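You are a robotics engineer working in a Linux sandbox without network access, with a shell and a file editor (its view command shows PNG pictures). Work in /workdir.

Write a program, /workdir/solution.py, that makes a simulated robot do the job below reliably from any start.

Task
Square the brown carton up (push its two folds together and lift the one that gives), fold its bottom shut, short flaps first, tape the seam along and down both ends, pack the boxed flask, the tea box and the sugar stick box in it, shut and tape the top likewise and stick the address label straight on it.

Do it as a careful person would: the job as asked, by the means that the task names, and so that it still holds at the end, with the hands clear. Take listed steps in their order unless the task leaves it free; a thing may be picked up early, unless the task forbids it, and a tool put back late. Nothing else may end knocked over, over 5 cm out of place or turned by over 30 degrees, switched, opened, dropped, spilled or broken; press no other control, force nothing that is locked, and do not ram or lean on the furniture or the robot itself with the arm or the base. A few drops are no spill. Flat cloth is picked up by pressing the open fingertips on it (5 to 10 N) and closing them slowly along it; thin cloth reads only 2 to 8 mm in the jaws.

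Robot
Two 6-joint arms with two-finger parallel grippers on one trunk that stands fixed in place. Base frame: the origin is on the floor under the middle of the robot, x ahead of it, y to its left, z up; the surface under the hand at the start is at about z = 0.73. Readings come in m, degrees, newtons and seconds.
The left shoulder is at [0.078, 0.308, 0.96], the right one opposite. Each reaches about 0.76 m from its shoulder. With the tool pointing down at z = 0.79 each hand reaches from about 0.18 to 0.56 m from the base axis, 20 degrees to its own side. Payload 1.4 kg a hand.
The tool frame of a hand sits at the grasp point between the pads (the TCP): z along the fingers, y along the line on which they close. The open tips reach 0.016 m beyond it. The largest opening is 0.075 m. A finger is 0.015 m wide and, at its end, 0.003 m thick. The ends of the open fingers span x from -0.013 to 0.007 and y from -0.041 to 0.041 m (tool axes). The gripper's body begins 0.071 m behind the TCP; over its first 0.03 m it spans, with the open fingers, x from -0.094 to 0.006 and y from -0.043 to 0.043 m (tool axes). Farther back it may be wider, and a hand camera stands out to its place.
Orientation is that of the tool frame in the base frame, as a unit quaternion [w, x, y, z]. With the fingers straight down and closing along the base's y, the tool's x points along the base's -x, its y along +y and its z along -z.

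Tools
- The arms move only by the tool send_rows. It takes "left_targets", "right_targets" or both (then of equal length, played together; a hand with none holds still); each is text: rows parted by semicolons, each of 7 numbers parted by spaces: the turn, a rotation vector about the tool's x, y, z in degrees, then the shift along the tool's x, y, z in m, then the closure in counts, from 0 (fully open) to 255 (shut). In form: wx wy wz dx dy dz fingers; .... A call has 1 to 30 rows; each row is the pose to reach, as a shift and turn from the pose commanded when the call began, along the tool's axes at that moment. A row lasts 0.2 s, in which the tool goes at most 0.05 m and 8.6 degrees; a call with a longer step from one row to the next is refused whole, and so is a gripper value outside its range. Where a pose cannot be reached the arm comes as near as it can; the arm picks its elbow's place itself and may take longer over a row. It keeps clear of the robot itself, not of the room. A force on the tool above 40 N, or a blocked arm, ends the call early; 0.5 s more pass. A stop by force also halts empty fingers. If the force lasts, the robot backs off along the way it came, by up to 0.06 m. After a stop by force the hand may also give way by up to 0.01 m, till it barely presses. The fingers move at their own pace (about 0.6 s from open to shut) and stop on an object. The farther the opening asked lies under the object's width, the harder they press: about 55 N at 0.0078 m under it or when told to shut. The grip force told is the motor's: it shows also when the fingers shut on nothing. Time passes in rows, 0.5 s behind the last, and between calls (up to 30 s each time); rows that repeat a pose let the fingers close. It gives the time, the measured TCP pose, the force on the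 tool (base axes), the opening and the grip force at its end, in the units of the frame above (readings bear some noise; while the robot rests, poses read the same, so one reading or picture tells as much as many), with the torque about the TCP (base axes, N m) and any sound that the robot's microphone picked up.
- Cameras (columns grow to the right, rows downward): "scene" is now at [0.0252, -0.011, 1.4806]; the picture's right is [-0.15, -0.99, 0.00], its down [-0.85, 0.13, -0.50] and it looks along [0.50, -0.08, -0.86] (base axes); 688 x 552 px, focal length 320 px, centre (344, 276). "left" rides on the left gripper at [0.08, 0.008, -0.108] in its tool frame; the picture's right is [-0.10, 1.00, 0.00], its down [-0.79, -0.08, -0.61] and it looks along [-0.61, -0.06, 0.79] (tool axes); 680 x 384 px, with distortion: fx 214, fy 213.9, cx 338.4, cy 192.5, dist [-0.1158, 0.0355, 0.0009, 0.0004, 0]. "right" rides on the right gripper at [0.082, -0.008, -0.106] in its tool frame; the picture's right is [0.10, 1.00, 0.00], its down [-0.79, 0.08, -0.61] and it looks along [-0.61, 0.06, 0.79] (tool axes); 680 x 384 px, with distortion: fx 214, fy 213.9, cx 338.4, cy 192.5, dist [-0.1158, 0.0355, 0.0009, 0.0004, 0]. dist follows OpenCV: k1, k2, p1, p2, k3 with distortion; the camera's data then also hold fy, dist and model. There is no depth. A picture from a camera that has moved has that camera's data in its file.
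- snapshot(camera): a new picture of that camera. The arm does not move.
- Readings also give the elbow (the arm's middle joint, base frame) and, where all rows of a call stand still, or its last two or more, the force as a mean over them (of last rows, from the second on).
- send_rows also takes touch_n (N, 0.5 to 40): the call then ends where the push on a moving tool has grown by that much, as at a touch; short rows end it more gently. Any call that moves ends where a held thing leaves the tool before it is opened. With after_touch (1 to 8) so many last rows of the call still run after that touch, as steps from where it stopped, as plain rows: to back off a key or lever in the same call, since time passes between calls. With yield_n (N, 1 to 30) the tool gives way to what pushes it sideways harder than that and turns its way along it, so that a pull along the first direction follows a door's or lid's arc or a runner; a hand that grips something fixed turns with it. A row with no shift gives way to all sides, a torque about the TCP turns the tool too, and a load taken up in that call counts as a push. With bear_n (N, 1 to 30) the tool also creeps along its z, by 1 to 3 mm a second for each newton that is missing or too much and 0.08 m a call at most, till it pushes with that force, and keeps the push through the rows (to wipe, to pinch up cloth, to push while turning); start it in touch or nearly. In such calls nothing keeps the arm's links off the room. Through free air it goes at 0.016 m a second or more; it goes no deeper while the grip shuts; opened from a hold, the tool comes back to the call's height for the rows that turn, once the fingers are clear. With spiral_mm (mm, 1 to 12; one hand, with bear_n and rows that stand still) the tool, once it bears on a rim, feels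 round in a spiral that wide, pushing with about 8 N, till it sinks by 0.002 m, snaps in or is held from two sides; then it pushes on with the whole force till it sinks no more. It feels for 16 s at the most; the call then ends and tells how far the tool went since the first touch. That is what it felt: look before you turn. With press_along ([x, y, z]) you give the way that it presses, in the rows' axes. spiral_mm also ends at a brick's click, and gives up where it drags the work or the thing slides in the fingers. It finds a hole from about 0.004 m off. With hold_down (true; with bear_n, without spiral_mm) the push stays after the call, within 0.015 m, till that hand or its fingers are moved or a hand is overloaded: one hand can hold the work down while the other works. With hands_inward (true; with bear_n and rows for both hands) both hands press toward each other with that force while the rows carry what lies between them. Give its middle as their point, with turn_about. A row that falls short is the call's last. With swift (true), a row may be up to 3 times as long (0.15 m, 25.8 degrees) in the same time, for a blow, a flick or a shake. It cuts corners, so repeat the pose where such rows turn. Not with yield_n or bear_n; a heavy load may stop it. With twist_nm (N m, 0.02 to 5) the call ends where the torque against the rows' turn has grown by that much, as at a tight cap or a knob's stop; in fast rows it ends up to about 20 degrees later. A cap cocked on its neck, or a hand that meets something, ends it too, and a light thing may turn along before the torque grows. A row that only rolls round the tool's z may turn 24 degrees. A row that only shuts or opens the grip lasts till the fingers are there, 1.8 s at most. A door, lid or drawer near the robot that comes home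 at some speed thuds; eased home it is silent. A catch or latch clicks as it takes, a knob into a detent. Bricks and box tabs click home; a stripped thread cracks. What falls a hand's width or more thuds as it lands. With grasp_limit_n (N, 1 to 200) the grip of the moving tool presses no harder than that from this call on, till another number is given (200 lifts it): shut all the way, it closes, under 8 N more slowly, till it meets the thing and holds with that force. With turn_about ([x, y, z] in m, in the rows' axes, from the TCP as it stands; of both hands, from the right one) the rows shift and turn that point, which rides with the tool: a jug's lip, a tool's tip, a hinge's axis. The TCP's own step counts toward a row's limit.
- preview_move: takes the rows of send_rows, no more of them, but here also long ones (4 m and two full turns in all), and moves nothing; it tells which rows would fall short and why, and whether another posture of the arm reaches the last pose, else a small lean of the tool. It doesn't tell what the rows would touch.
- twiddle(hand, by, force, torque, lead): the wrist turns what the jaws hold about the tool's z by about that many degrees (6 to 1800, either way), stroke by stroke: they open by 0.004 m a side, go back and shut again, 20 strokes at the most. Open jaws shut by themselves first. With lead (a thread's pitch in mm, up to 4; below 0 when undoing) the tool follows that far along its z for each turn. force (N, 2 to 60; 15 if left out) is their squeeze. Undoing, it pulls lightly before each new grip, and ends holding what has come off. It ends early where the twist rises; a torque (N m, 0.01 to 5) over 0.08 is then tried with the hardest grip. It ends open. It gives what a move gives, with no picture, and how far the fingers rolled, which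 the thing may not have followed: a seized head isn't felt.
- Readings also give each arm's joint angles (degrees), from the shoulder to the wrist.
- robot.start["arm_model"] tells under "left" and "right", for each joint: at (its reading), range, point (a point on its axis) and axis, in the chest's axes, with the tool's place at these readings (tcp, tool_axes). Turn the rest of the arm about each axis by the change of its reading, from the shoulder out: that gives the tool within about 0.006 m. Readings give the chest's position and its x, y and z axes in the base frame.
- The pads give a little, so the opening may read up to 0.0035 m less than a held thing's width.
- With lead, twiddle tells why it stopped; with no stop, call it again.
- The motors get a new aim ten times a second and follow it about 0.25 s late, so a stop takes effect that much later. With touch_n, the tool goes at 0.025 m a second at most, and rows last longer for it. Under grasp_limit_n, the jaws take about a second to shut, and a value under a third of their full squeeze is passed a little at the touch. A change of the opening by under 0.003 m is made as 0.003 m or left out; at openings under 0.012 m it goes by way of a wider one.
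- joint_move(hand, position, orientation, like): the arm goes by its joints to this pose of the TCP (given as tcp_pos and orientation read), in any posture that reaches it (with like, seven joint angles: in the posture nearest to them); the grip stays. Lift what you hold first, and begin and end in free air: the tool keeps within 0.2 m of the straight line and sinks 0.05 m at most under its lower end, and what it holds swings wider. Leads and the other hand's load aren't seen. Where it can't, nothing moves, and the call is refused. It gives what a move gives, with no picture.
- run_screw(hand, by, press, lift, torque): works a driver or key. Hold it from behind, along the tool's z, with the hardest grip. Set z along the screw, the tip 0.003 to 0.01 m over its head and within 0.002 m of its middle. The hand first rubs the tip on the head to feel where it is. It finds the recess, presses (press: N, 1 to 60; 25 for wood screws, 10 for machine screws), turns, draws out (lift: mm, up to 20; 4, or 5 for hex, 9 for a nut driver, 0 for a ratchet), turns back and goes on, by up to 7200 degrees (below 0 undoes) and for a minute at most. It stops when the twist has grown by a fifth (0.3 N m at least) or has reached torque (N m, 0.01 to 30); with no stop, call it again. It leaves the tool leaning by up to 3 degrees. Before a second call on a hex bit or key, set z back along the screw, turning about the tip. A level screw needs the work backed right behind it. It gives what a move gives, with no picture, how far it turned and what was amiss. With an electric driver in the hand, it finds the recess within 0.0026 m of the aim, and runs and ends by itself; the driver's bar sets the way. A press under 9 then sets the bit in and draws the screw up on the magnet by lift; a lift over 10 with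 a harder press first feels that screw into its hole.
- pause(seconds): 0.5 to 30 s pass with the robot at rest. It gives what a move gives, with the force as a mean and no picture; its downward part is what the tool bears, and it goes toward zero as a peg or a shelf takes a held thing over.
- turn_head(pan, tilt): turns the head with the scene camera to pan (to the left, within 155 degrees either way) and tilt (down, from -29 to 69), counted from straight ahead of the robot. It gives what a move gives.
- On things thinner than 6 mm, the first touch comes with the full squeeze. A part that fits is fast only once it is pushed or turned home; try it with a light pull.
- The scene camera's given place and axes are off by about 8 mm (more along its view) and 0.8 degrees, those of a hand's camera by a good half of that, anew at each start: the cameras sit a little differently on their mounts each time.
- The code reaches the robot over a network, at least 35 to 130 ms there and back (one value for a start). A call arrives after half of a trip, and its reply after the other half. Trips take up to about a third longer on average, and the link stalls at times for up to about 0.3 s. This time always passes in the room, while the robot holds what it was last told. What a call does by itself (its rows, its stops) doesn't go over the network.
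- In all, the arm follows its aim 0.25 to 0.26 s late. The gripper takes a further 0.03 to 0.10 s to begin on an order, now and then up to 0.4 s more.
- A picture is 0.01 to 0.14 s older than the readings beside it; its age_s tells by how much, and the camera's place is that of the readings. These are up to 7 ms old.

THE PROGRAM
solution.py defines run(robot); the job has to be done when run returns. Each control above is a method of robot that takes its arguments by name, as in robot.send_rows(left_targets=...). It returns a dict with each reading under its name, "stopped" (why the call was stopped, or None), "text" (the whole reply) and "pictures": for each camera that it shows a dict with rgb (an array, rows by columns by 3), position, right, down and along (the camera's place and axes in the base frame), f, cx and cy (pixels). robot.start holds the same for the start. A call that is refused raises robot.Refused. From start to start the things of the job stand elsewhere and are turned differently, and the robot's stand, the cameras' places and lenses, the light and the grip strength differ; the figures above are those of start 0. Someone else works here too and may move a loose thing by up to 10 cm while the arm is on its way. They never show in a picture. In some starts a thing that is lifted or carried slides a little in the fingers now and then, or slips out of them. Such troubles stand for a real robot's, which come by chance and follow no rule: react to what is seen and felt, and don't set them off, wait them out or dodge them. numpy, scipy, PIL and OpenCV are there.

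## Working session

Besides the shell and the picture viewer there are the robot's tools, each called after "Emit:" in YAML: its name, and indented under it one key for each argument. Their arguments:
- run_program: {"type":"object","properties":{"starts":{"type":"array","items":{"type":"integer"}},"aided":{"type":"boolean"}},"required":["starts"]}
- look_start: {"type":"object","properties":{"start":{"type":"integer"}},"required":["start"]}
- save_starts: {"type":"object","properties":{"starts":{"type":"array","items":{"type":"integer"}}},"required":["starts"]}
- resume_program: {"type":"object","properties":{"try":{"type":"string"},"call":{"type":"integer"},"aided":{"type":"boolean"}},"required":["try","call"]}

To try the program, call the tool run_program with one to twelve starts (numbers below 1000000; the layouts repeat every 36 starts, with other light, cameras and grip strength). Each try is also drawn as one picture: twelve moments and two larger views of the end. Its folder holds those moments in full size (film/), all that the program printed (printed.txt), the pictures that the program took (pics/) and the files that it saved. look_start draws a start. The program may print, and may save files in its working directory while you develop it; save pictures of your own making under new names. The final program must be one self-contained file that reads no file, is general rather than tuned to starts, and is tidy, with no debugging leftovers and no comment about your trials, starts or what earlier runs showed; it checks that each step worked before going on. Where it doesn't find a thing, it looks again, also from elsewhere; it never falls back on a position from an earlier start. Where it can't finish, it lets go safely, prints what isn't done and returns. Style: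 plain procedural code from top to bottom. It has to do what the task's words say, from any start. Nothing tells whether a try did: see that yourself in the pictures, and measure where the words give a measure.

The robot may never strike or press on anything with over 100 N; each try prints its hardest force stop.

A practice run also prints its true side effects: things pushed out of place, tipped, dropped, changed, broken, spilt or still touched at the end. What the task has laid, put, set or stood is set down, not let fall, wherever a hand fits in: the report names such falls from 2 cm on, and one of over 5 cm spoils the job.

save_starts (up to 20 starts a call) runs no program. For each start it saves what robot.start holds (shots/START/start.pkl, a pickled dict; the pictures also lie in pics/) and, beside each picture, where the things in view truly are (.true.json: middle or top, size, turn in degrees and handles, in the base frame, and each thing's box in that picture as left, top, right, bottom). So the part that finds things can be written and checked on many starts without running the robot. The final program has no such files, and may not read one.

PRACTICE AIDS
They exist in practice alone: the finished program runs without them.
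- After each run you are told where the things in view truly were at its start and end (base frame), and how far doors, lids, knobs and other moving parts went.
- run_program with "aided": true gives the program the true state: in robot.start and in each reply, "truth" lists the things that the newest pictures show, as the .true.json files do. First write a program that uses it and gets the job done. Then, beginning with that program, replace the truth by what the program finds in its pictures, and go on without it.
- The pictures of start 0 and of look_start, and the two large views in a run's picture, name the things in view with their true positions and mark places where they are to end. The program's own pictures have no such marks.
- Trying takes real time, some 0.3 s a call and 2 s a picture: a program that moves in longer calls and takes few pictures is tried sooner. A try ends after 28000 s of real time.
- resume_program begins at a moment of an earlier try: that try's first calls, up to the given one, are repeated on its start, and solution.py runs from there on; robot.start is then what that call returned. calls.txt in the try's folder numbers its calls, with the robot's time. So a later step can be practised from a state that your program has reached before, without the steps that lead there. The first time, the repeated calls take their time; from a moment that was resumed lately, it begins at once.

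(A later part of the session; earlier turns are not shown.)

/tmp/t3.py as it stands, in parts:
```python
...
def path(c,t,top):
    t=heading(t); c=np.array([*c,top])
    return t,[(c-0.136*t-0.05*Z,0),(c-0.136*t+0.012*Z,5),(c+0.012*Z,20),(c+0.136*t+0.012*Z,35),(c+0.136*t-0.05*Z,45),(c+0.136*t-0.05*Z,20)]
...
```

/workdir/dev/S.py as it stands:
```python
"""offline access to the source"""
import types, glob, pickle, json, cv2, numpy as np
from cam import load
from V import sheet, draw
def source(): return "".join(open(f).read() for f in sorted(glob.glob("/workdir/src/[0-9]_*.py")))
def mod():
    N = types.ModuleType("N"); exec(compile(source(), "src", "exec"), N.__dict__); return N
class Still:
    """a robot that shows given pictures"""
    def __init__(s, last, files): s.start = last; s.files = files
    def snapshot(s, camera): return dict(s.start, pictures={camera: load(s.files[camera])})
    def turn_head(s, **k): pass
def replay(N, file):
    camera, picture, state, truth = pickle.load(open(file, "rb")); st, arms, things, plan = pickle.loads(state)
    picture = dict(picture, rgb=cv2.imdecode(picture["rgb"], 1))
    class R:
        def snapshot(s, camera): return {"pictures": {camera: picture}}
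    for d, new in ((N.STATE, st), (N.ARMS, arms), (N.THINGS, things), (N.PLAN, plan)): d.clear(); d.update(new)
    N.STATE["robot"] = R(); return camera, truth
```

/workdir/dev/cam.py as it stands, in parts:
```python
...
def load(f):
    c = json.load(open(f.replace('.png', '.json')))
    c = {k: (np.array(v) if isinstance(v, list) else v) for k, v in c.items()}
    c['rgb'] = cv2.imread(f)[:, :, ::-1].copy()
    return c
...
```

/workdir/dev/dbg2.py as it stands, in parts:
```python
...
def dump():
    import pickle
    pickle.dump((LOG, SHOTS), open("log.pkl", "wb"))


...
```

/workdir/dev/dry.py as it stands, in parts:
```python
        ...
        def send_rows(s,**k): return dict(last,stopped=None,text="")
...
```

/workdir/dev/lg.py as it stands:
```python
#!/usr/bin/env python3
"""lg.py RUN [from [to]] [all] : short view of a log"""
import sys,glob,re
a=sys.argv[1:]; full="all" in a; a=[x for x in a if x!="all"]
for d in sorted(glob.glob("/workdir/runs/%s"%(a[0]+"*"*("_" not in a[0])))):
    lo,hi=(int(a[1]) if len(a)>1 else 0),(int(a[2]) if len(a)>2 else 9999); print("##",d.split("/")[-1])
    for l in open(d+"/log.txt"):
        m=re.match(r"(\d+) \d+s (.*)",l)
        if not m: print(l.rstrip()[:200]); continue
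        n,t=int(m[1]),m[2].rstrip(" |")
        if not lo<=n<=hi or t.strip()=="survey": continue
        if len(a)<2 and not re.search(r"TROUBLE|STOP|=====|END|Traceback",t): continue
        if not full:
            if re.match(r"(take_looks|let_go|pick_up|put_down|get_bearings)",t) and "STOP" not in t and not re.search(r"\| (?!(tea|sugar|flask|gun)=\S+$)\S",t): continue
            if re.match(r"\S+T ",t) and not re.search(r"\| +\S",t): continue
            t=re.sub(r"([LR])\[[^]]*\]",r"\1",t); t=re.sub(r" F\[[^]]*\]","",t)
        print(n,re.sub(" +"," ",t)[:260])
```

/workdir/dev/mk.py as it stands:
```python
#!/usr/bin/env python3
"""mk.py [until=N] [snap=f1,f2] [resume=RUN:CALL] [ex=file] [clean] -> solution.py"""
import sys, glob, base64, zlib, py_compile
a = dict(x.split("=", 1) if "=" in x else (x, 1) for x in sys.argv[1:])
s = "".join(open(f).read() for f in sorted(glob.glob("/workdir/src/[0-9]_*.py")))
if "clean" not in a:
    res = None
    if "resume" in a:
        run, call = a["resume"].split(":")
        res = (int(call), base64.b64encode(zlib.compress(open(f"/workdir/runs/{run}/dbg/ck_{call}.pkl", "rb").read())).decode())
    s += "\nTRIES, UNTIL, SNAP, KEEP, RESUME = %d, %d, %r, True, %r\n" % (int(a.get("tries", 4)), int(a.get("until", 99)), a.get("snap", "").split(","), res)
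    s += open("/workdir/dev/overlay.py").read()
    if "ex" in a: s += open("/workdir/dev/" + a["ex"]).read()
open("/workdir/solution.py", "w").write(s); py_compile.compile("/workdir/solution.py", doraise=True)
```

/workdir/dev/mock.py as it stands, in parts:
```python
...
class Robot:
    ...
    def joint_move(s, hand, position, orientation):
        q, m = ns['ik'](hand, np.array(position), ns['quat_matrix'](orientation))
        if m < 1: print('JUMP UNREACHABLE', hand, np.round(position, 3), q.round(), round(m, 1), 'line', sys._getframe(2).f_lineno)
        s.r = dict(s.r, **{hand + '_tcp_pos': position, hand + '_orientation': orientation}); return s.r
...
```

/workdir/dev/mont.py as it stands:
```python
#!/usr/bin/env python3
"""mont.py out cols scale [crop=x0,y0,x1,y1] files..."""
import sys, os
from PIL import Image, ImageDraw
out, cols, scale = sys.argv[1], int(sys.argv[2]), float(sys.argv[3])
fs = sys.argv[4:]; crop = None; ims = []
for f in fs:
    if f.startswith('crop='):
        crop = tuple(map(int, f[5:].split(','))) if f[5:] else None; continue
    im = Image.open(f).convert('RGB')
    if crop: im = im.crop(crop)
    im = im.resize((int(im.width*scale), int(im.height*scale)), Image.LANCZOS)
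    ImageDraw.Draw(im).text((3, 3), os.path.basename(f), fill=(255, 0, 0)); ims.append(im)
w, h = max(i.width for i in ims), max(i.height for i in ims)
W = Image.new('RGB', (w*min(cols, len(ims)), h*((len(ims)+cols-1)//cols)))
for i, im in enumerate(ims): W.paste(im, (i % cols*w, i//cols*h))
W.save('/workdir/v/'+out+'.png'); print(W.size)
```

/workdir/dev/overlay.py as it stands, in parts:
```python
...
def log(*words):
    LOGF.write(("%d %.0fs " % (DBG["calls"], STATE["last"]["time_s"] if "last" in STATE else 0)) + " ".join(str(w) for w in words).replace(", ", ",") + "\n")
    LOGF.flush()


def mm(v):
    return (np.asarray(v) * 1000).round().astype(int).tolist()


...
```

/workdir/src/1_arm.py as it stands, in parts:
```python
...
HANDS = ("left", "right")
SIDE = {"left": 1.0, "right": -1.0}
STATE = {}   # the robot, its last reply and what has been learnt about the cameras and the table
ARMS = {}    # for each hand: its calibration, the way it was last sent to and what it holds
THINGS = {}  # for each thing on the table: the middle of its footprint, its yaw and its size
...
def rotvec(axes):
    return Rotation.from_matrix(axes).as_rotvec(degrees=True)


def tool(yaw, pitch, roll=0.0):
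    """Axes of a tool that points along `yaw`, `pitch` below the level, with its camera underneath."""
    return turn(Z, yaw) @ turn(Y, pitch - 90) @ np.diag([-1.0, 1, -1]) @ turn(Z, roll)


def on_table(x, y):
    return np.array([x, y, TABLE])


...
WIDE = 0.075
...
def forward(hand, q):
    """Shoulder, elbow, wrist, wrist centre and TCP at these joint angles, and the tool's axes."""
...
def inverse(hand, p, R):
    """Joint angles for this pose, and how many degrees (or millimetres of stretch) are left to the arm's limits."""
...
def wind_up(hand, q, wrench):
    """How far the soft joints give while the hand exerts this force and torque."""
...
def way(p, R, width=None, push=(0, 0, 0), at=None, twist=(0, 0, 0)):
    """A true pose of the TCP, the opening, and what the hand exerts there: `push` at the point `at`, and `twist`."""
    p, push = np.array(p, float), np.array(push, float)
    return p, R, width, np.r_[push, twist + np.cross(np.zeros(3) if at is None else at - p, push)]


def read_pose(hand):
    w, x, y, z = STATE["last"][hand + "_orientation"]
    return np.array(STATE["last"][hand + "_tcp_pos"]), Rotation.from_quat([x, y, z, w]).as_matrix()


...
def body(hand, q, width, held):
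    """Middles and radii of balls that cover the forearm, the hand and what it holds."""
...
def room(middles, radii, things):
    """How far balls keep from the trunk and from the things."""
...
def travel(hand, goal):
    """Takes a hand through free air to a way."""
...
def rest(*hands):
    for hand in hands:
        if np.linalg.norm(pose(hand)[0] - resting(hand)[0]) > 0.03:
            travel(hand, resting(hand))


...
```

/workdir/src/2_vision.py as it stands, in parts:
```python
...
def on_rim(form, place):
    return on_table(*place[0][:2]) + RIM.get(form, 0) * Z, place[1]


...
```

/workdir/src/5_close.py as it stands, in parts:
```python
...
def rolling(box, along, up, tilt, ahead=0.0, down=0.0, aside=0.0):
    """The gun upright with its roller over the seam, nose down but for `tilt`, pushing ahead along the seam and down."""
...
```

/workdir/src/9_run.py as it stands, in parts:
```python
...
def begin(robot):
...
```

```bash
cd /workdir && python3 dev/lg.py 094_start2 160 230 | cut -c1-170 | grep -E "run_tape|lay_on|stand_up|TROUBLE|STOP"; python3 dev/lg.py 094_start9 30 70 all | cut -c1-220
```

```text
173 run_tape:1304 |L e[-8,-2,-4] r2 o44.6 |R e[0,-1,-6] r1 o21.8 | gun=[655,-158,998,145,90]
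174 run_tape:1306 |L e[-3,-4,-4] r1 o44.6 |R e[0,-1,-7] r1 o21.8
175 run_tape:1307 |L e[-3,-4,-4] r1 o44.6 |R e[1,-2,3] r1 o21.8 | gun=[643,-154,1010,20,91] rip
176 run_tape:1309 |L e[-4,-4,-4] r1 o44.5 |R e[-29,25,6] r9 o21.8 | gun=[601,-119,1066,149,91] rip,rip
177 run_tape:1314 |L e[-3,-4,-4] r1 o44.5 |R e[-19,10,-4] r7 o21.8 | gun=[535,-95,1073,-14,90] snap,rip
178 run_tape:1316 |L e[-3,-4,-4] r1 o44.5 |R e[-20,8,-10] r7 o21.8 | gun=[536,-94,1072,-70,90]
179 run_tape:1316 |L e[-3,-4,-4] r1 o44.5 |R e[-10,5,-8] r4 o21.8 | gun=[583,-112,1075,-36,89] rip
180 run_tape:1316 |L e[-3,-4,-4] r1 o44.5 |R e[-6,1,-7] r2 o21.8 | gun=[548,-97,1076,-32,90] rip
181 run_tape:1316 |L e[-3,-4,-4] r1 o44.5 |R e[-5,1,-7] r2 o21.8 | gun=[510,-75,1077,-30,90] rip
182 run_tape:1317 |L e[-1,-1,0] r0 o0.0 |R e[-5,1,-7] r2 o21.8
183 run_tape:1319 |R e[-6,1,-3] r2 o21.8 | gun=[450,-43,1081,-27,90] rip,rip
184 run_tape:1319 |R e[-5,1,-1] r2 o21.8 | gun=[389,-9,1078,-27,91] rip
185 run_tape:1319 |R e[-6,1,0] r2 o21.8 | C=[431,-131,871,-30,90] gun=[331,22,1070,-27,91] rip
186 run_tape:1320 |L e[4,-2,5] r1 o0.0 |R e[-6,1,1] r2 o21.8 | C=[434,-133,867,-30,90]
187 run_tape:1321 |L e[4,1,8] r1 o0.0 |R e[-6,1,1] r2 o21.8
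188 run_tape:1324 |L e[4,1,8] r1 o0.0 |R e[-12,1,-23] r6 o21.8 | gun=[306,29,1038,-30,86]
189 run_tape:1325 |L e[4,1,8] r1 o0.0 |R e[5,-9,2] r3 o21.8 | gun=[303,39,1032,-29,90] rip
190 run_tape:1326 |L e[4,1,8] r1 o0.0 |R e[5,-9,-4] r3 o21.8 | gun=[304,40,1042,-30,90] rip
191 run_tape:1327 |L e[4,1,8] r1 o0.0 |R e[5,-9,0] r3 o21.8 | gun=[305,41,995,-30,90] rip
192 run_tape:1328 |L e[4,1,8] r1 o0.0 |R e[2,-2,10] r3 o21.8 | gun=[347,26,1020,-25,92] snap
193 run_tape:1329 |L e[4,0,8] r1 o0.0 |R e[-2,-3,-64] r1 o21.8 | gun=[276,49,1033,-28,90]
194 run_tape:1331 |L e[-1,-2,-1] r1 o0.0 |R e[-2,-2,-64] r1 o21.8
206  carton lay_on_end:1063 bottom up 0.86 [485,-68] 61 shear -2 [89,92,94,91] err [3,-5] 0
208 lay_on_end:1069T |R e[25,50,37] r20 o74.4 | in=[495,-60,911,-28,0]
209 lay_on_end:1070 |L e[0,1,1] r0 o75.0 |R e[37,49,63] r25 o74.2 | in=[526,-41,910,-31,0] ft=-11
210 lay_on_end:1072 |L e[-22,-12,1] r6 o75.0 |R e[35,45,70] r24 o74.5 | in=[528,-35,911,-32,0] ft=-5
211 lay_on_end:1073 |L e[-5,-22,11] r5 o75.0 |R e[-23,37,18] r8 o74.9 | in=[516,-59,911,-32,0] ft=1
212 lay_on_end:1074 |L e[-5,-22,7] r5 o75.0 |R e[-13,37,20] r8 o74.9
213 lay_on_end:1076 |L e[0,0,-3] r0 o75.0 |R e[2,31,-13] r8 o74.9
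214 lay_on_end:1078T |L e[2,0,-1] r0 o75.0 |R e[2,30,-13] r8 o74.9 | C=[471,-133,866,-32,90]
216  carton lay_on_end:1079 on end 0.80 [494,-49] -29 shear -5 [0,0,0,0] in [516,-59,911] -32
219  carton stand_up:1021 on end 0.82 [500,-48] -32 shear -8 [0,0,0,0] in [516,-59,911] -32
222 stand_up:1028 |R e[-13,35,-7] r8 o13.9
223 stand_up:1029 |R e[-13,36,-6] r8 o0.0
223 TROUBLE stand_up:1030 the flap isn't in the jaws
## 094_start9
30  calib right 1124 [-1.1,0.8,-0.8,2.9,-2.0,0.5] [10,-1,0] [-10,3,0,-11,6,5]
30 ===== 1 squaring the carton real 39s
31  plan gun=[420,-500]65(0.8) shut upright=[475,-150]5(0.8) tape upright=[530,-50]49(0.7) shut bottom up=[435,-150]5(0.8) tape bottom up=[490,-90]61(0.8) pack=[420,-60]35(0.8) on end=[430,-110]0(0.8) square=[444,-105]15
32 pick_up:851T |L[502,124,824] e[-1,-1,3] r0 F[0,1,0] o75.1
33  find [sugar 0.88 [501,123] 1 err [3,1] 1]
34 pick_up:859 |L[504,124,804] e[2,0,3] r1 F[4,-3,0] o75.1
35 pick_up:861 |L[501,123,763] e[-1,0,2] r0 F[0,1,1] o75.1
36 pick_up:863 |L[500,124,761] e[-2,0,0] r1 F[2,0,2] o44.4
37 pick_up:866 |L[500,125,803] e[-2,1,-8] r1 F[-1,0,-1] o44.4 | sugar=[497,123,790,0,1]
38 put_down:871T |L[515,403,815] e[1,-1,4] r1 F[3,1,-1] o44.4 | sugar=[513,401,803,10,1]
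39 put_down:872 |L[515,405,784] e[1,0,3] r0 F[0,0,-2] o44.4 | sugar=[514,401,772,10,1]
40 put_down:874 |L[512,405,759] e[-2,0,2] r0 F[0,-1,2] o44.4 | sugar=[512,400,748,10,1]
41 put_down:878 |L[512,404,759] e[-2,0,-2] r0 F[-2,-1,0] o69.3
42 put_down:879 |L[511,404,823] e[-2,-1,-8] r1 F[-2,-1,-1] o69.3
43 pick_up:851T |L[382,200,838] e[2,2,-2] r1 F[4,-1,-1] o75.1 | tea=[443,311,751,174,0]
44  find [flask 0.83 [375,195] -91 err [-3,0] -1]
45 pick_up:859 |L[379,198,822] e[2,1,2] r0 F[2,1,0] o75.1
46 pick_up:861 |L[377,196,779] e[0,0,-1] r0 F[2,0,1] o75.1
47 pick_up:863 |L[376,197,777] e[-1,1,-3] r0 F[1,1,0] o53.4
48 pick_up:866 |L[375,197,825] e[-2,0,-5] r0 F[-1,0,-4] o53.4 | flask=[377,194,804,-90,0]
49 put_down:871T |L[358,357,829] e[1,-2,-1] r0 F[0,0,-3] o53.4 | flask=[362,354,809,-54,0]
50 put_down:872 |L[359,359,813] e[2,1,13] r1 F[-4,0,10] o53.4 | flask=[365,356,795,-55,7]
51 put_down:874 |L[368,359,781] e[10,0,5] r2 F[-2,1,14] o53.4 | flask=[373,357,787,-55,21] tea=[457,305,751,174,0]
52 put_down:878 |L[358,357,772] e[0,-2,-8] r1 F[0,-1,3] o75.1
53 put_down:879 |L[356,357,834] e[-2,-2,-16] r1 F[0,-1,-1] o75.1 | flask=[366,348,785,-55,23]
54 pick_up:851T |L[502,303,841] e[-6,0,13] r1 F[-6,0,5] o75.1 | flask=[443,290,800,-39,5] tea=[460,299,753,176,5]
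55  find [tea 0.27 ]
56 pick_up:855T |L[200,560,1020] e[0,0,0] r0 F[-1,-2,-2] o75.1 | flask=[443,297,799,-38,0] tea=[461,302,751,176,0]
66  survey [flask 0.69 [468,323] -37 err [25,26] 1] [sugar 0.62 [517,407] 10 err [5,7] 0] [tea 0.11 ] [tea 0.17 ] [tea 0.13 ] [leaflet 0.85 [889,-148] 0] [tea 0.18 ]
66 END real 101s
```

```bash
cd /workdir && grep -rl "short" runs/*/printed.txt | head; python3 - <<'EOF'
import pickle,glob,re
seen=set()
for f in sorted(glob.glob('/workdir/runs/*/log.pkl')):
    try: LOG,SH=pickle.load(open(f,'rb'))
    except Exception as e: continue
    for x in LOG:
        s=str(x)
        for m in re.finditer(r".{80}(short by|could not|unreach|as near).{160}",s):
            k=re.sub(r"[\d.]+","",m[0])[60:140]
            if k not in seen: seen.add(k); print(f[14:25],m[0][:260])
EOF
python3 - <<'EOF'
import sys; sys.path.insert(0,'/workdir/dev')
from S import *
N=mod(); replay(N,'/workdir/runs/094_start22/dbg/look_171.pkl'); box=N.on_rim("bottom up",N.THINGS["carton"]); print(N.STATE["last"]["text"][:900])
for st in ((N.WALL,-.06,25,-6),(0.14,-0.055,30),(0.17,-0.03,40),(0.17,0,40),(0.17,0.04,40)):
    w=N.rolling(box,*st); q,m=N.inverse("right",*w[:2]); print(st,w[0].round(3),q.round(),round(m),N.wind_up("right",q,w[3]).round(),N.forward("right",q)[0][1:4].round(2).tolist())
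EOF
```

```text
runs/003_start25/printed.txt
runs/086_start22/printed.txt
runs/087_start19/printed.txt
runs/087_start22/printed.txt
runs/093_start2/printed.txt
runs/093_start22/printed.txt
runs/094_start2/printed.txt
runs/094_start22/printed.txt
runs/094_start9/printed.txt
012_start22 ar as the arm can': 'row 21 (row 21: joint 4 at its end (1 is at the shoulder); short by 0.011 m and 0.0 degrees)', "right joints allow a turn about the tool's z of": [130.0, -100.0], 'chest position': [-0.0, -0.0, 0.9599], 'chest axes': [[1.0, 0.0
015_start22  far as the arm can': 'row 3 (row 3: joint 6 at its end (1 is at the shoulder); short by 0.011 m and 0.0 degrees)', "right joints allow a turn about the tool's z of": [0.0, -240.0], 'chest position': [-0.0, -0.0, 0.9599], 'chest axes': [[1.0, 0.0, 
066_start22 each, approached as far as the arm can': 'row 17 (row 17: the arm is stretched; short by 0.017 m and 1.0 degrees)', "right joints allow a turn about the tool's z of": [0.0, 0.0], 'chest position': [0.0001, -0.0, 0.9599], 'chest axes': [[1.0, 0.0, -
078_start22 ched as far as the arm can': 'row 11 (row 11: the arm would meet the other arm; short by 0.014 m and 3.0 degrees)', "right joints allow a turn about the tool's z of": [130.0, 0.0], 'chest position': [-0.0, -0.0, 0.9599], 'chest axes': [[1.0, 0.0, 0
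079_start22  far as the arm can': 'row 9 (row 9: joint 3 at its end (1 is at the shoulder); short by 0.029 m and 2.0 degrees)', 'right_tcp_pos': [0.4011, -0.5481, 0.842], 'right_orientation': [-0.074, 0.835, 0.532, 0.115], 'right_wrist_force': [-0.6, -0.5, -1.
time_s: 365.7
left_tcp_pos: [0.3879, -0.0189, 0.9299]
left_orientation: [0.347, 0.188, 0.91, -0.128]
left_wrist_force: [-0.5, -1.1, 15.3]
left_moment: [0.02, -0.11, 0.0]
left_opening: 0.0437
left_grasp_force: 0.1
left_joint angles: [45.9, 14.6, 0.0, 107.7, 15.2, 99.5, 18.9]
left_elbow: [0.1199, 0.2379, 1.216]
right_tcp_pos: [0.2066, -0.5665, 1.0223]
right_orientation: [0.177, 0.377, 0.907, -0.066]
right_wrist_force: [-1.1, -0.1, -0.8]
right_moment: [0.01, -0.05, 0.06]
right_opening: 0.075
right_grasp_force: 0.0
right_joint angles: [-62.8, -2.2, 0.0, 97.2, 64.5, 82.8, -16.4]
right_elbow: [0.0639, -0.3089, 1.224]
right joints allow a turn about the tool's z of: [140.0, -100.0]
chest position: [-0.0002, -0.0, 0.9599]
chest axes: [[1.0, 0.0, 0.0003], [0.0, 1.0, 0.0], [-0.0003, 0.0, 1.0]]
head pan, tilt: [-10.0, 62.0]
(0.1355, -0.06, 25, -6) [0.324 0.028 1.05 ] [ 53. -16. 136. -17.  88. -26.] 40 [-2. -1. -2. -7.  7. -9.] [[0.03, -0.34, 1.22], [0.18, -0.14, 1.15], [0.22, -0.09, 1.13]]
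(0.14, -0.055, 30) [0.305 0.038 1.05 ] [ 59. -16. 138. -19.  95. -30.] 38 [ 0. -1. -1. -5.  0. -2.] [[0.03, -0.34, 1.22], [0.16, -0.13, 1.14], [0.2, -0.07, 1.12]]
(0.17, -0.03, 40) [0.252 0.067 1.06 ] [ 75. -14. 136. -19. 112. -36.] 40 [ 0. -1. -1. -4.  1. -2.] [[0.05, -0.34, 1.22], [0.11, -0.11, 1.14], [0.13, -0.04, 1.13]]
(0.17, 0, 40) [0.252 0.067 1.09 ] [ 75. -16. 131. -12. 112. -36.] 45 [ 0. -1. -1. -4.  1. -2.] [[0.05, -0.35, 1.22], [0.11, -0.11, 1.17], [0.13, -0.04, 1.16]]
(0.17, 0.04, 40) [0.252 0.067 1.13 ] [ 75. -17. 122.  -2. 112. -36.] 54 [ 0. -1. -1. -4.  1. -2.] [[0.05, -0.35, 1.22], [0.11, -0.11, 1.21], [0.13, -0.04, 1.2]]
```

```bash
cd /workdir && cat > dev/x2.py <<'EOF'


def experiment(robot):
    rest(*HANDS)
    rng, out = np.random.default_rng(0), []
    for hand, n in (("right", 500), ("left", 150)):
        s = SIDE[hand]
        travel(hand, way([0.36, 0.05 * s, 1.05], tool(-55 * s, 20, 0), WIDE))
        p0, R0 = ARMS[hand]["aim"]
        while n:
            if hand == "right" and n % 2:
                box = (on_table(rng.uniform(0.36, 0.52), rng.uniform(-0.22, -0.04)) + Z * rng.choice([0.105, 0.187]), rng.uniform(45, 78))
                p, R = rolling(box, rng.uniform(0.1, 0.17), rng.uniform(-0.06, 0.04), rng.uniform(15, 45))[:2]
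            else:
                p, R = np.array([rng.uniform(0.18, 0.4), s * rng.uniform(-0.15, 0.3), rng.uniform(0.78, 1.15)]), tool(-s * rng.uniform(-10, 90), rng.uniform(0, 70), rng.uniform(-100, 100))
            q, margin = inverse(hand, p, R)
            gap_ = room(*body(hand, q, WIDE, []), [])
            if margin < 3 or not -0.03 < gap_ < 0.06:
                continue
            n -= 1
            rows = "%.3f %.3f %.3f %.5f %.5f %.5f 0" % (*rotvec(R0.T @ R), *(R0.T @ (p - p0)))
            try:
                text = robot.preview_move(**{hand + "_targets": rows})["text"]
            except robot.Refused as e:
                text = "refused %s" % e
            out.append((hand, p, R, q, gap_, text))
        rest(hand)
    pickle.dump(out, open("prev.pkl", "wb"))
EOF
python3 dev/mk.py ex=x2.py
```

```text
(no output)
```

Emit:
run_program:
  starts: [22]

```text
start 22: the program ran to its end; ended at 90 s after 656 calls; force stops 0; side effects: none; picture: runs/095_start22/film.png
truly, at the start (base frame, m): brown carton middle [0.445, -0.163, 0.732], turned -85.0 degrees; boxed flask middle [0.38, 0.192, 0.757], turned -95.0 degrees; brown carton inside top [0.401, -0.167, 0.818], turned -85.0 degrees; tea box middle [0.498, 0.166, 0.751], turned -114.0 degrees; sugar stick box middle [0.627, 0.003, 0.747], turned 144.0 degrees; address label middle [0.614, 0.207, 0.805], turned -104.0 degrees; brown carton left bottom flap middle [0.353, -0.136, 0.739], turned to 0.0 degrees (shut 90.0, open 0.0); brown carton front bottom flap middle [0.352, -0.171, 0.732], turned to 0.0 degrees (shut 90.0, open 0.0); brown carton left wall middle [0.442, -0.128, 0.739], turned to 2.0 degrees (shut 90.0, open 0.0); brown carton back bottom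 flap middle [0.366, -0.34, 0.742], turned to 0.0 degrees (shut 90.0, open 0.0); brown carton left top flap middle [0.532, -0.12, 0.739], turned to 0.0 degrees (shut 90.0, open 0.0); brown carton back wall middle [0.459, -0.332, 0.742], turned to 178.0 degrees (shut 90.0, open 0.0); brown carton front top flap middle [0.539, -0.155, 0.732], turned to 0.0 degrees (shut 90.0, open 0.0); brown carton back top flap middle [0.553, -0.324, 0.742], turned to 0.0 degrees (shut 90.0, open 0.0)
truly, at the end (base frame, m): brown carton middle [0.445, -0.163, 0.732], turned -85.0 degrees; boxed flask middle [0.38, 0.192, 0.757], turned -95.0 degrees; brown carton inside top [0.401, -0.167, 0.818], turned -85.0 degrees; tea box middle [0.498, 0.166, 0.751], turned -114.0 degrees; sugar stick box middle [0.627, 0.003, 0.747], turned 144.0 degrees; address label middle [0.614, 0.207, 0.805], turned -104.0 degrees; brown carton right bottom flap middle [0.373, -0.375, 0.735], turned to -0.0 degrees (shut 90.0, open 0.0); brown carton back bottom flap middle [0.366, -0.34, 0.742], turned to 0.0 degrees (shut 90.0, open 0.0); red tape gun middle [0.531, -0.549, 0.759], turned 14.0 degrees; brown carton back wall middle [0.459, -0.332, 0.742], turned to 178.0 degrees (shut 90.0, open 0.0)
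truly, parts that move: brown carton left bottom flap turns from 90 (shut) to 0 (open) degrees: 0 at the start, 0 to 0 on the way, 0 at the end; brown carton front bottom flap turns from 90 (shut) to 0 (open) degrees: 0 at the start, 0 to 0 on the way, 0 at the end; brown carton left wall turns from 90 (shut) to 0 (open) degrees: 2 at the start, 2 to 2 on the way, 2 at the end; brown carton back bottom flap turns from 90 (shut) to 0 (open) degrees: 0 at the start, 0 to 0 on the way, 0 at the end; brown carton left top flap turns from 90 (shut) to 0 (open) degrees: 0 at the start, 0 to 0 on the way, 0 at the end; brown carton back wall turns from 90 (shut) to 0 (open) degrees: 178 at the start, 178 to 178 on the way, 178 at the end; brown carton front top flap turns from 90 (shut) to 0 (open) degrees: 0 at the start, 0 to 0 on the way, 0 at the end; brown carton back top flap turns from 90 (shut) to 0 (open) degrees: 0 at the start, 0 to 0 on the way, 0 at the end
```

```bash
cd /workdir/dev && cat > /tmp/a.py <<'EOF'
import sys,re,collections; sys.path.insert(0,'/workdir/dev')
from S import *
N=mod(); out=pickle.load(open('/workdir/runs/095_start22/prev.pkl','rb'))
N.begin(Still(pickle.load(open('/workdir/shots/22/start.pkl','rb')),{}))
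C=collections.Counter(re.sub(r"[\d.]+","#",o[5])[:170] for o in out)
for k,v in C.most_common(8): print(v,k)
bad=[o for o in out if "meet" in o[5]]
print(len(bad))
for lo in np.arange(-.03,.06,.01):
    s=[o for o in out if lo<=o[4]<lo+.01]; print("%.2f"%lo,len(s),sum("meet" in o[5] for o in s))
for o in sorted(bad,key=lambda o:-o[4])[:14]:
    P=N.forward(o[0],o[3])[0]; print(o[0],round(o[4],3),P[2].round(2),P[3].round(2),P[4].round(2),re.search(r"meet[^)]*",o[5])[0][:70])
EOF
python3 /tmp/a.py
```

```text
614 every row is in reach
26 right hand would fall short: row # (row #: the arm would meet the robot's body; short by # m and # degrees; no clear posture reaches the last pose from here; it does with
8 left hand would fall short: row # (row #: the arm would meet the robot's body; short by # m and # degrees; no clear posture reaches the last pose from here; it does with 
1 right hand would fall short: row # (row #: the arm would meet the robot's body; short by # m and # degrees; no clear posture reaches the last pose from here)
1 left hand would fall short: row # (row #: the arm would meet the robot's body; short by # m and # degrees; no clear posture reaches the last pose from here)
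36
-0.03 38 8
-0.02 57 11
-0.01 73 10
0.00 62 2
0.01 90 0
0.02 77 1
0.03 85 2
0.04 82 0
0.05 86 2
right 0.059 [ 0.27 -0.4   1.06] [ 0.23 -0.38  0.99] [ 0.23 -0.22  0.94] meet the robot's body; short by 0.036 m and 12.0 degrees; no clear pos
right 0.056 [ 0.13 -0.32  1.13] [ 0.17 -0.33  1.07] [ 0.24 -0.27  0.93] meet the robot's body; short by 0.07 m and 14.0 degrees; no clear post
right 0.035 [ 0.03 -0.27  1.15] [ 0.08 -0.32  1.12] [ 0.23 -0.29  1.04] meet the robot's body; short by 0.07 m and 14.0 degrees; no clear post
right 0.033 [ 0.14 -0.28  1.1 ] [ 0.18 -0.27  1.04] [ 0.22 -0.19  0.9 ] meet the robot's body; short by 0.035 m and 8.0 degrees; no clear post
right 0.03 [ 0.1  -0.24  1.13] [ 0.13 -0.2   1.08] [ 0.21 -0.16  0.93] meet the robot's body; short by 0.004 m and 1.0 degrees; no clear post
right 0.003 [ 0.18 -0.17  1.01] [ 0.22 -0.13  0.96] [ 0.31 -0.08  0.83] meet the robot's body; short by 0.013 m and 2.0 degrees; no clear post
left 0.001 [0.23 0.1  0.9 ] [0.27 0.05 0.86] [ 0.3  -0.11  0.8 ] meet the robot's body; short by 0.048 m and 15.0 degrees; no clear pos
right -0.0 [ 0.32 -0.42  0.9 ] [ 0.28 -0.4   0.84] [ 0.29 -0.23  0.81] meet the robot's body; short by 0.042 m and 12.0 degrees; no clear pos
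right -0.001 [ 0.19 -0.18  0.96] [ 0.23 -0.13  0.94] [ 0.31 -0.    0.85] meet the robot's body; short by 0.024 m and 6.0 degrees; no clear post
left -0.005 [0.11 0.27 1.1 ] [0.14 0.26 1.03] [0.2  0.3  0.87] meet the robot's body; short by 0.073 m and 12.0 degrees; no clear pos
left -0.006 [0.06 0.31 1.1 ] [0.07 0.27 1.03] [0.2  0.29 0.93] meet the robot's body; short by 0.112 m and 25.0 degrees; no clear pos
left -0.006 [0.2  0.02 0.89] [ 0.23 -0.04  0.88] [ 0.37 -0.12  0.83] meet the robot's body; short by 0.01 m and 1.0 degrees; no clear postu
right -0.008 [ 0.12 -0.07  0.98] [ 0.13 -0.01  0.94] [0.27 0.04 0.85] meet the robot's body; short by 0.005 m and 1.0 degrees; no clear post
left -0.008 [0.16 0.04 1.02] [0.17 0.02 0.95] [0.26 0.03 0.8 ] meet the robot's body; short by 0.03 m and 10.0 degrees; no clear post
```

```bash
cd /workdir && python3 - <<'EOF'
import pickle,glob,re
for f in sorted(glob.glob('/workdir/runs/*/log.pkl')):
    try: LOG,SH=pickle.load(open(f,'rb'))
    except Exception as e: continue
    for x in LOG:
        for m in re.finditer(r"'([^']*approached as far[^']*)': ('[^']*'|\"[^\"]*\")",str(x)): print(f[14:25],m[1],'=>',m[2][:330])
EOF
grep -n "joint_move" dev/*.py | head -3
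```

```text
012_start22 right hand out of reach, approached as far as the arm can => 'row 21 (row 21: joint 4 at its end (1 is at the shoulder); short by 0.011 m and 0.0 degrees)'
015_start22 right hand out of reach, approached as far as the arm can => 'row 3 (row 3: joint 6 at its end (1 is at the shoulder); short by 0.011 m and 0.0 degrees)'
015_start22 right hand out of reach, approached as far as the arm can => 'row 2 (row 2: joint 6 at its end (1 is at the shoulder); short by 0.011 m and 1.0 degrees)'
015_start22 right hand out of reach, approached as far as the arm can => 'row 3 (row 3: joint 6 at its end (1 is at the shoulder); short by 0.01 m and 1.0 degrees)'
017_start22 right hand out of reach, approached as far as the arm can => 'row 2 (row 2: joint 6 at its end (1 is at the shoulder); short by 0.008 m and 0.0 degrees)'
066_start22 right hand out of reach, approached as far as the arm can => 'row 17 (row 17: the arm is stretched; short by 0.017 m and 1.0 degrees)'
073_start22 right hand out of reach, approached as far as the arm can => 'row 13 (row 13: joint 4 at its end (1 is at the shoulder); short by 0.008 m and 4.0 degrees)'
078_start22 right hand out of reach, approached as far as the arm can => 'row 11 (row 11: the arm would meet the other arm; short by 0.014 m and 3.0 degrees)'
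078_start22 right hand out of reach, approached as far as the arm can => 'row 10 (row 10: joint 4 at its end (1 is at the shoulder); short by 0.015 m and 7.0 degrees)'
079_start22 left hand out of reach, approached as far as the arm can => 'row 9 (row 9: joint 3 at its end (1 is at the shoulder); short by 0.029 m and 2.0 degrees)'
dev/ex1.py:5:        r = robot.joint_move(hand=hand, position=[float(v) for v in p], orientation=matrix_quat(R))
dev/mock.py:12:    def joint_move(s, hand, position, orientation):
dev/motion.py:44:    STATE["last"] = STATE["robot"].joint_move(hand=hand, position=[float(v) for v in p], orientation=matrix_quat(R))
```

```bash
cd /workdir && sed -n '191,194p' runs/094_start2/calls.txt; python3 - <<'EOF'
import pickle,glob,re
for r in ('012','015','066','073','078','079'):
    LOG,SH=pickle.load(open(f'/workdir/runs/{r}_start22/log.pkl','rb'))
    for x in LOG:
        m=re.search(r"approached as far[^']*': '(row \d+)",str(x))
        if m:
            t=[len(v.split(";")) for d in x if isinstance(d,dict) for k,v in d.items() if k.endswith("targets")] if isinstance(x,(tuple,list)) else None
            print(r,m[1],t, type(x), [type(d).__name__ for d in x][:6])
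EOF
```

```text
191 387.8 s send_rows
192 390.8 s send_rows
193 394.2 s send_rows
194 398.0 s send_rows
012 row 21 [] <class 'tuple'> ['dict', 'dict']
015 row 3 [] <class 'tuple'> ['dict', 'dict']
015 row 2 [] <class 'tuple'> ['dict', 'dict']
015 row 3 [] <class 'tuple'> ['dict', 'dict']
066 row 17 [] <class 'tuple'> ['dict', 'dict']
073 row 13 [] <class 'tuple'> ['dict', 'dict']
078 row 11 [] <class 'tuple'> ['dict', 'dict']
078 row 10 [] <class 'tuple'> ['dict', 'dict']
079 row 9 [] <class 'tuple'> ['dict', 'dict']
```

```bash
cd /workdir && cat > dev/x2.py <<'EOF'


def experiment(robot):
    rest(*HANDS)
    travel("right", way([0.62, -0.3, 1.05], tool(0, 30), WIDE))
    def show(tag, r):
        STATE["last"] = r
        print(tag, r["time_s"], mm(read_pose("right")[0] - ARMS["right"]["aim"][0]), r["stopped"], [(k, v) for k, v in r.items() if "reach" in k])
    show("0", STATE["last"])
    show("out and back", robot.send_rows(right_targets="; ".join("0 0 0 0 0 %.3f 0" % d for d in (0.04, 0.08, 0.12, 0.16, 0.2, 0.24, 0.2, 0.16, 0.12, 0.08, 0.04, 0))))
    p, R = ARMS["right"]["aim"]
    x, y, z, w = Rotation.from_matrix(R).as_quat()
    show("joint", robot.joint_move(hand="right", position=p.tolist(), orientation=[w, x, y, z]))
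    show("joint", robot.joint_move(hand="right", position=p.tolist(), orientation=[w, x, y, z]))
    show("out", robot.send_rows(right_targets="; ".join("0 0 0 0 0 %.3f 0" % d for d in (0.04, 0.08, 0.12, 0.16, 0.2, 0.24))))
    show("back", robot.send_rows(right_targets="; ".join("0 0 0 0 0 %.3f 0" % -d for d in (0.04, 0.08, 0.12))))
EOF
python3 dev/mk.py ex=x2.py
```

```text
(no output)
```

Emit:
run_program:
  starts: [22]
  aided: true

```text
start 22: the program ran to its end; ended at 16 s after 8 calls; force stops 0; side effects: none; picture: runs/096_start22/film.png
truly, at the start (base frame, m): brown carton middle [0.445, -0.163, 0.732], turned -85.0 degrees; boxed flask middle [0.38, 0.192, 0.757], turned -95.0 degrees; brown carton inside top [0.401, -0.167, 0.818], turned -85.0 degrees; tea box middle [0.498, 0.166, 0.751], turned -114.0 degrees; sugar stick box middle [0.627, 0.003, 0.747], turned 144.0 degrees; address label middle [0.614, 0.207, 0.805], turned -104.0 degrees; brown carton left bottom flap middle [0.353, -0.136, 0.739], turned to 0.0 degrees (shut 90.0, open 0.0); brown carton front bottom flap middle [0.352, -0.171, 0.732], turned to 0.0 degrees (shut 90.0, open 0.0); brown carton left wall middle [0.442, -0.128, 0.739], turned to 2.0 degrees (shut 90.0, open 0.0); brown carton back bottom flap middle [0.366, -0.34, 0.742], turned to 0.0 degrees (shut 90.0, open 0.0); brown carton left top flap middle [0.532, -0.12, 0.739], turned to 0.0 degrees (shut 90.0, open 0.0); brown carton back wall middle [0.459, -0.332, 0.742], turned to 178.0 degrees (shut 90.0, open 0.0); brown carton front top flap middle [0.539, -0.155, 0.732], turned to 0.0 degrees (shut 90.0, open 0.0); brown carton back top flap middle [0.553, -0.324, 0.742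], turned to 0.0 degrees (shut 90.0, open 0.0)
truly, at the end (base frame, m): brown carton middle [0.445, -0.163, 0.732], turned -85.0 degrees; boxed flask middle [0.38, 0.192, 0.757], turned -95.0 degrees; brown carton inside top [0.401, -0.167, 0.818], turned -85.0 degrees; tea box middle [0.498, 0.166, 0.751], turned -114.0 degrees; sugar stick box middle [0.627, 0.003, 0.747], turned 144.0 degrees; address label middle [0.614, 0.207, 0.805], turned -104.0 degrees; brown carton back top flap middle [0.553, -0.324, 0.742], turned to 0.0 degrees (shut 90.0, open 0.0); leaflet middle [0.856, -0.125, 0.863], turned -82.0 degrees; brown carton back wall middle [0.459, -0.332, 0.742], turned to 178.0 degrees (shut 90.0, open 0.0); brown carton front top flap middle [0.539, -0.155, 0.732], turned to 0.0 degrees (shut 90.0, open 0.0); brown carton left top flap middle [0.532, -0.12, 0.739], turned to 0.0 degrees (shut 90.0, open 0.0); red tape gun middle [0.531, -0.549, 0.759], turned 14.0 degrees; brown carton left wall middle [0.442, -0.128, 0.739], turned to 2.0 degrees (shut 90.0, open 0.0); brown carton back bottom flap middle [0.366, -0.34, 0.742], turned to 0.0 degrees (shut 90.0, open 0.0); brown carton front bottom flap middle [0.352, -0.171, 0.732], turned to 0.0 degrees (shut 90.0, open 0.0)
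truly, parts that move: brown carton left bottom flap turns from 90 (shut) to 0 (open) degrees: 0 at the start, 0 to 0 on the way, 0 at the end; brown carton front bottom flap turns from 90 (shut) to 0 (open) degrees: 0 at the start, 0 to 0 on the way, 0 at the end; brown carton left wall turns from 90 (shut) to 0 (open) degrees: 2 at the start, 2 to 2 on the way, 2 at the end; brown carton back bottom flap turns from 90 (shut) to 0 (open) degrees: 0 at the start, 0 to 0 on the way, 0 at the end; brown carton left top flap turns from 90 (shut) to 0 (open) degrees: 0 at the start, 0 to 0 on the way, 0 at the end; brown carton back wall turns from 90 (shut) to 0 (open) degrees: 178 at the start, 178 to 178 on the way, 178 at the end; brown carton front top flap turns from 90 (shut) to 0 (open) degrees: 0 at the start, 0 to 0 on the way, 0 at the end; brown carton back top flap turns from 90 (shut) to 0 (open) degrees: 0 at the start, 0 to 0 on the way, 0 at the end
0 9.3 [-2, 2, 1] None []
out and back 10.9 [136, 3, -76] None [('right hand out of reach, approached as far as the arm can', 'row 4 (row 4: the arm is stretched; short by 0.003 m and 0.0 degrees)')]
joint 12.4 [2, 0, 2] None []
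joint 13.2 [0, 0, -3] None []
out 14.6 [135, 1, -71] None [('right hand out of reach, approached as far as the arm can', 'row 4 (row 4: the arm is stretched; short by 0.007 m and 0.0 degrees)')]
back 15.9 [32, 1, -12] None []
```

```bash
cd /workdir && python3 dev/mont.py a 3 2.6 crop=220,130,450,370 runs/094_start22/dbg/211_*.jpg runs/094_start22/dbg/224_*.jpg runs/094_start2/dbg/206_*.jpg
```

```text
(1794, 624)
```

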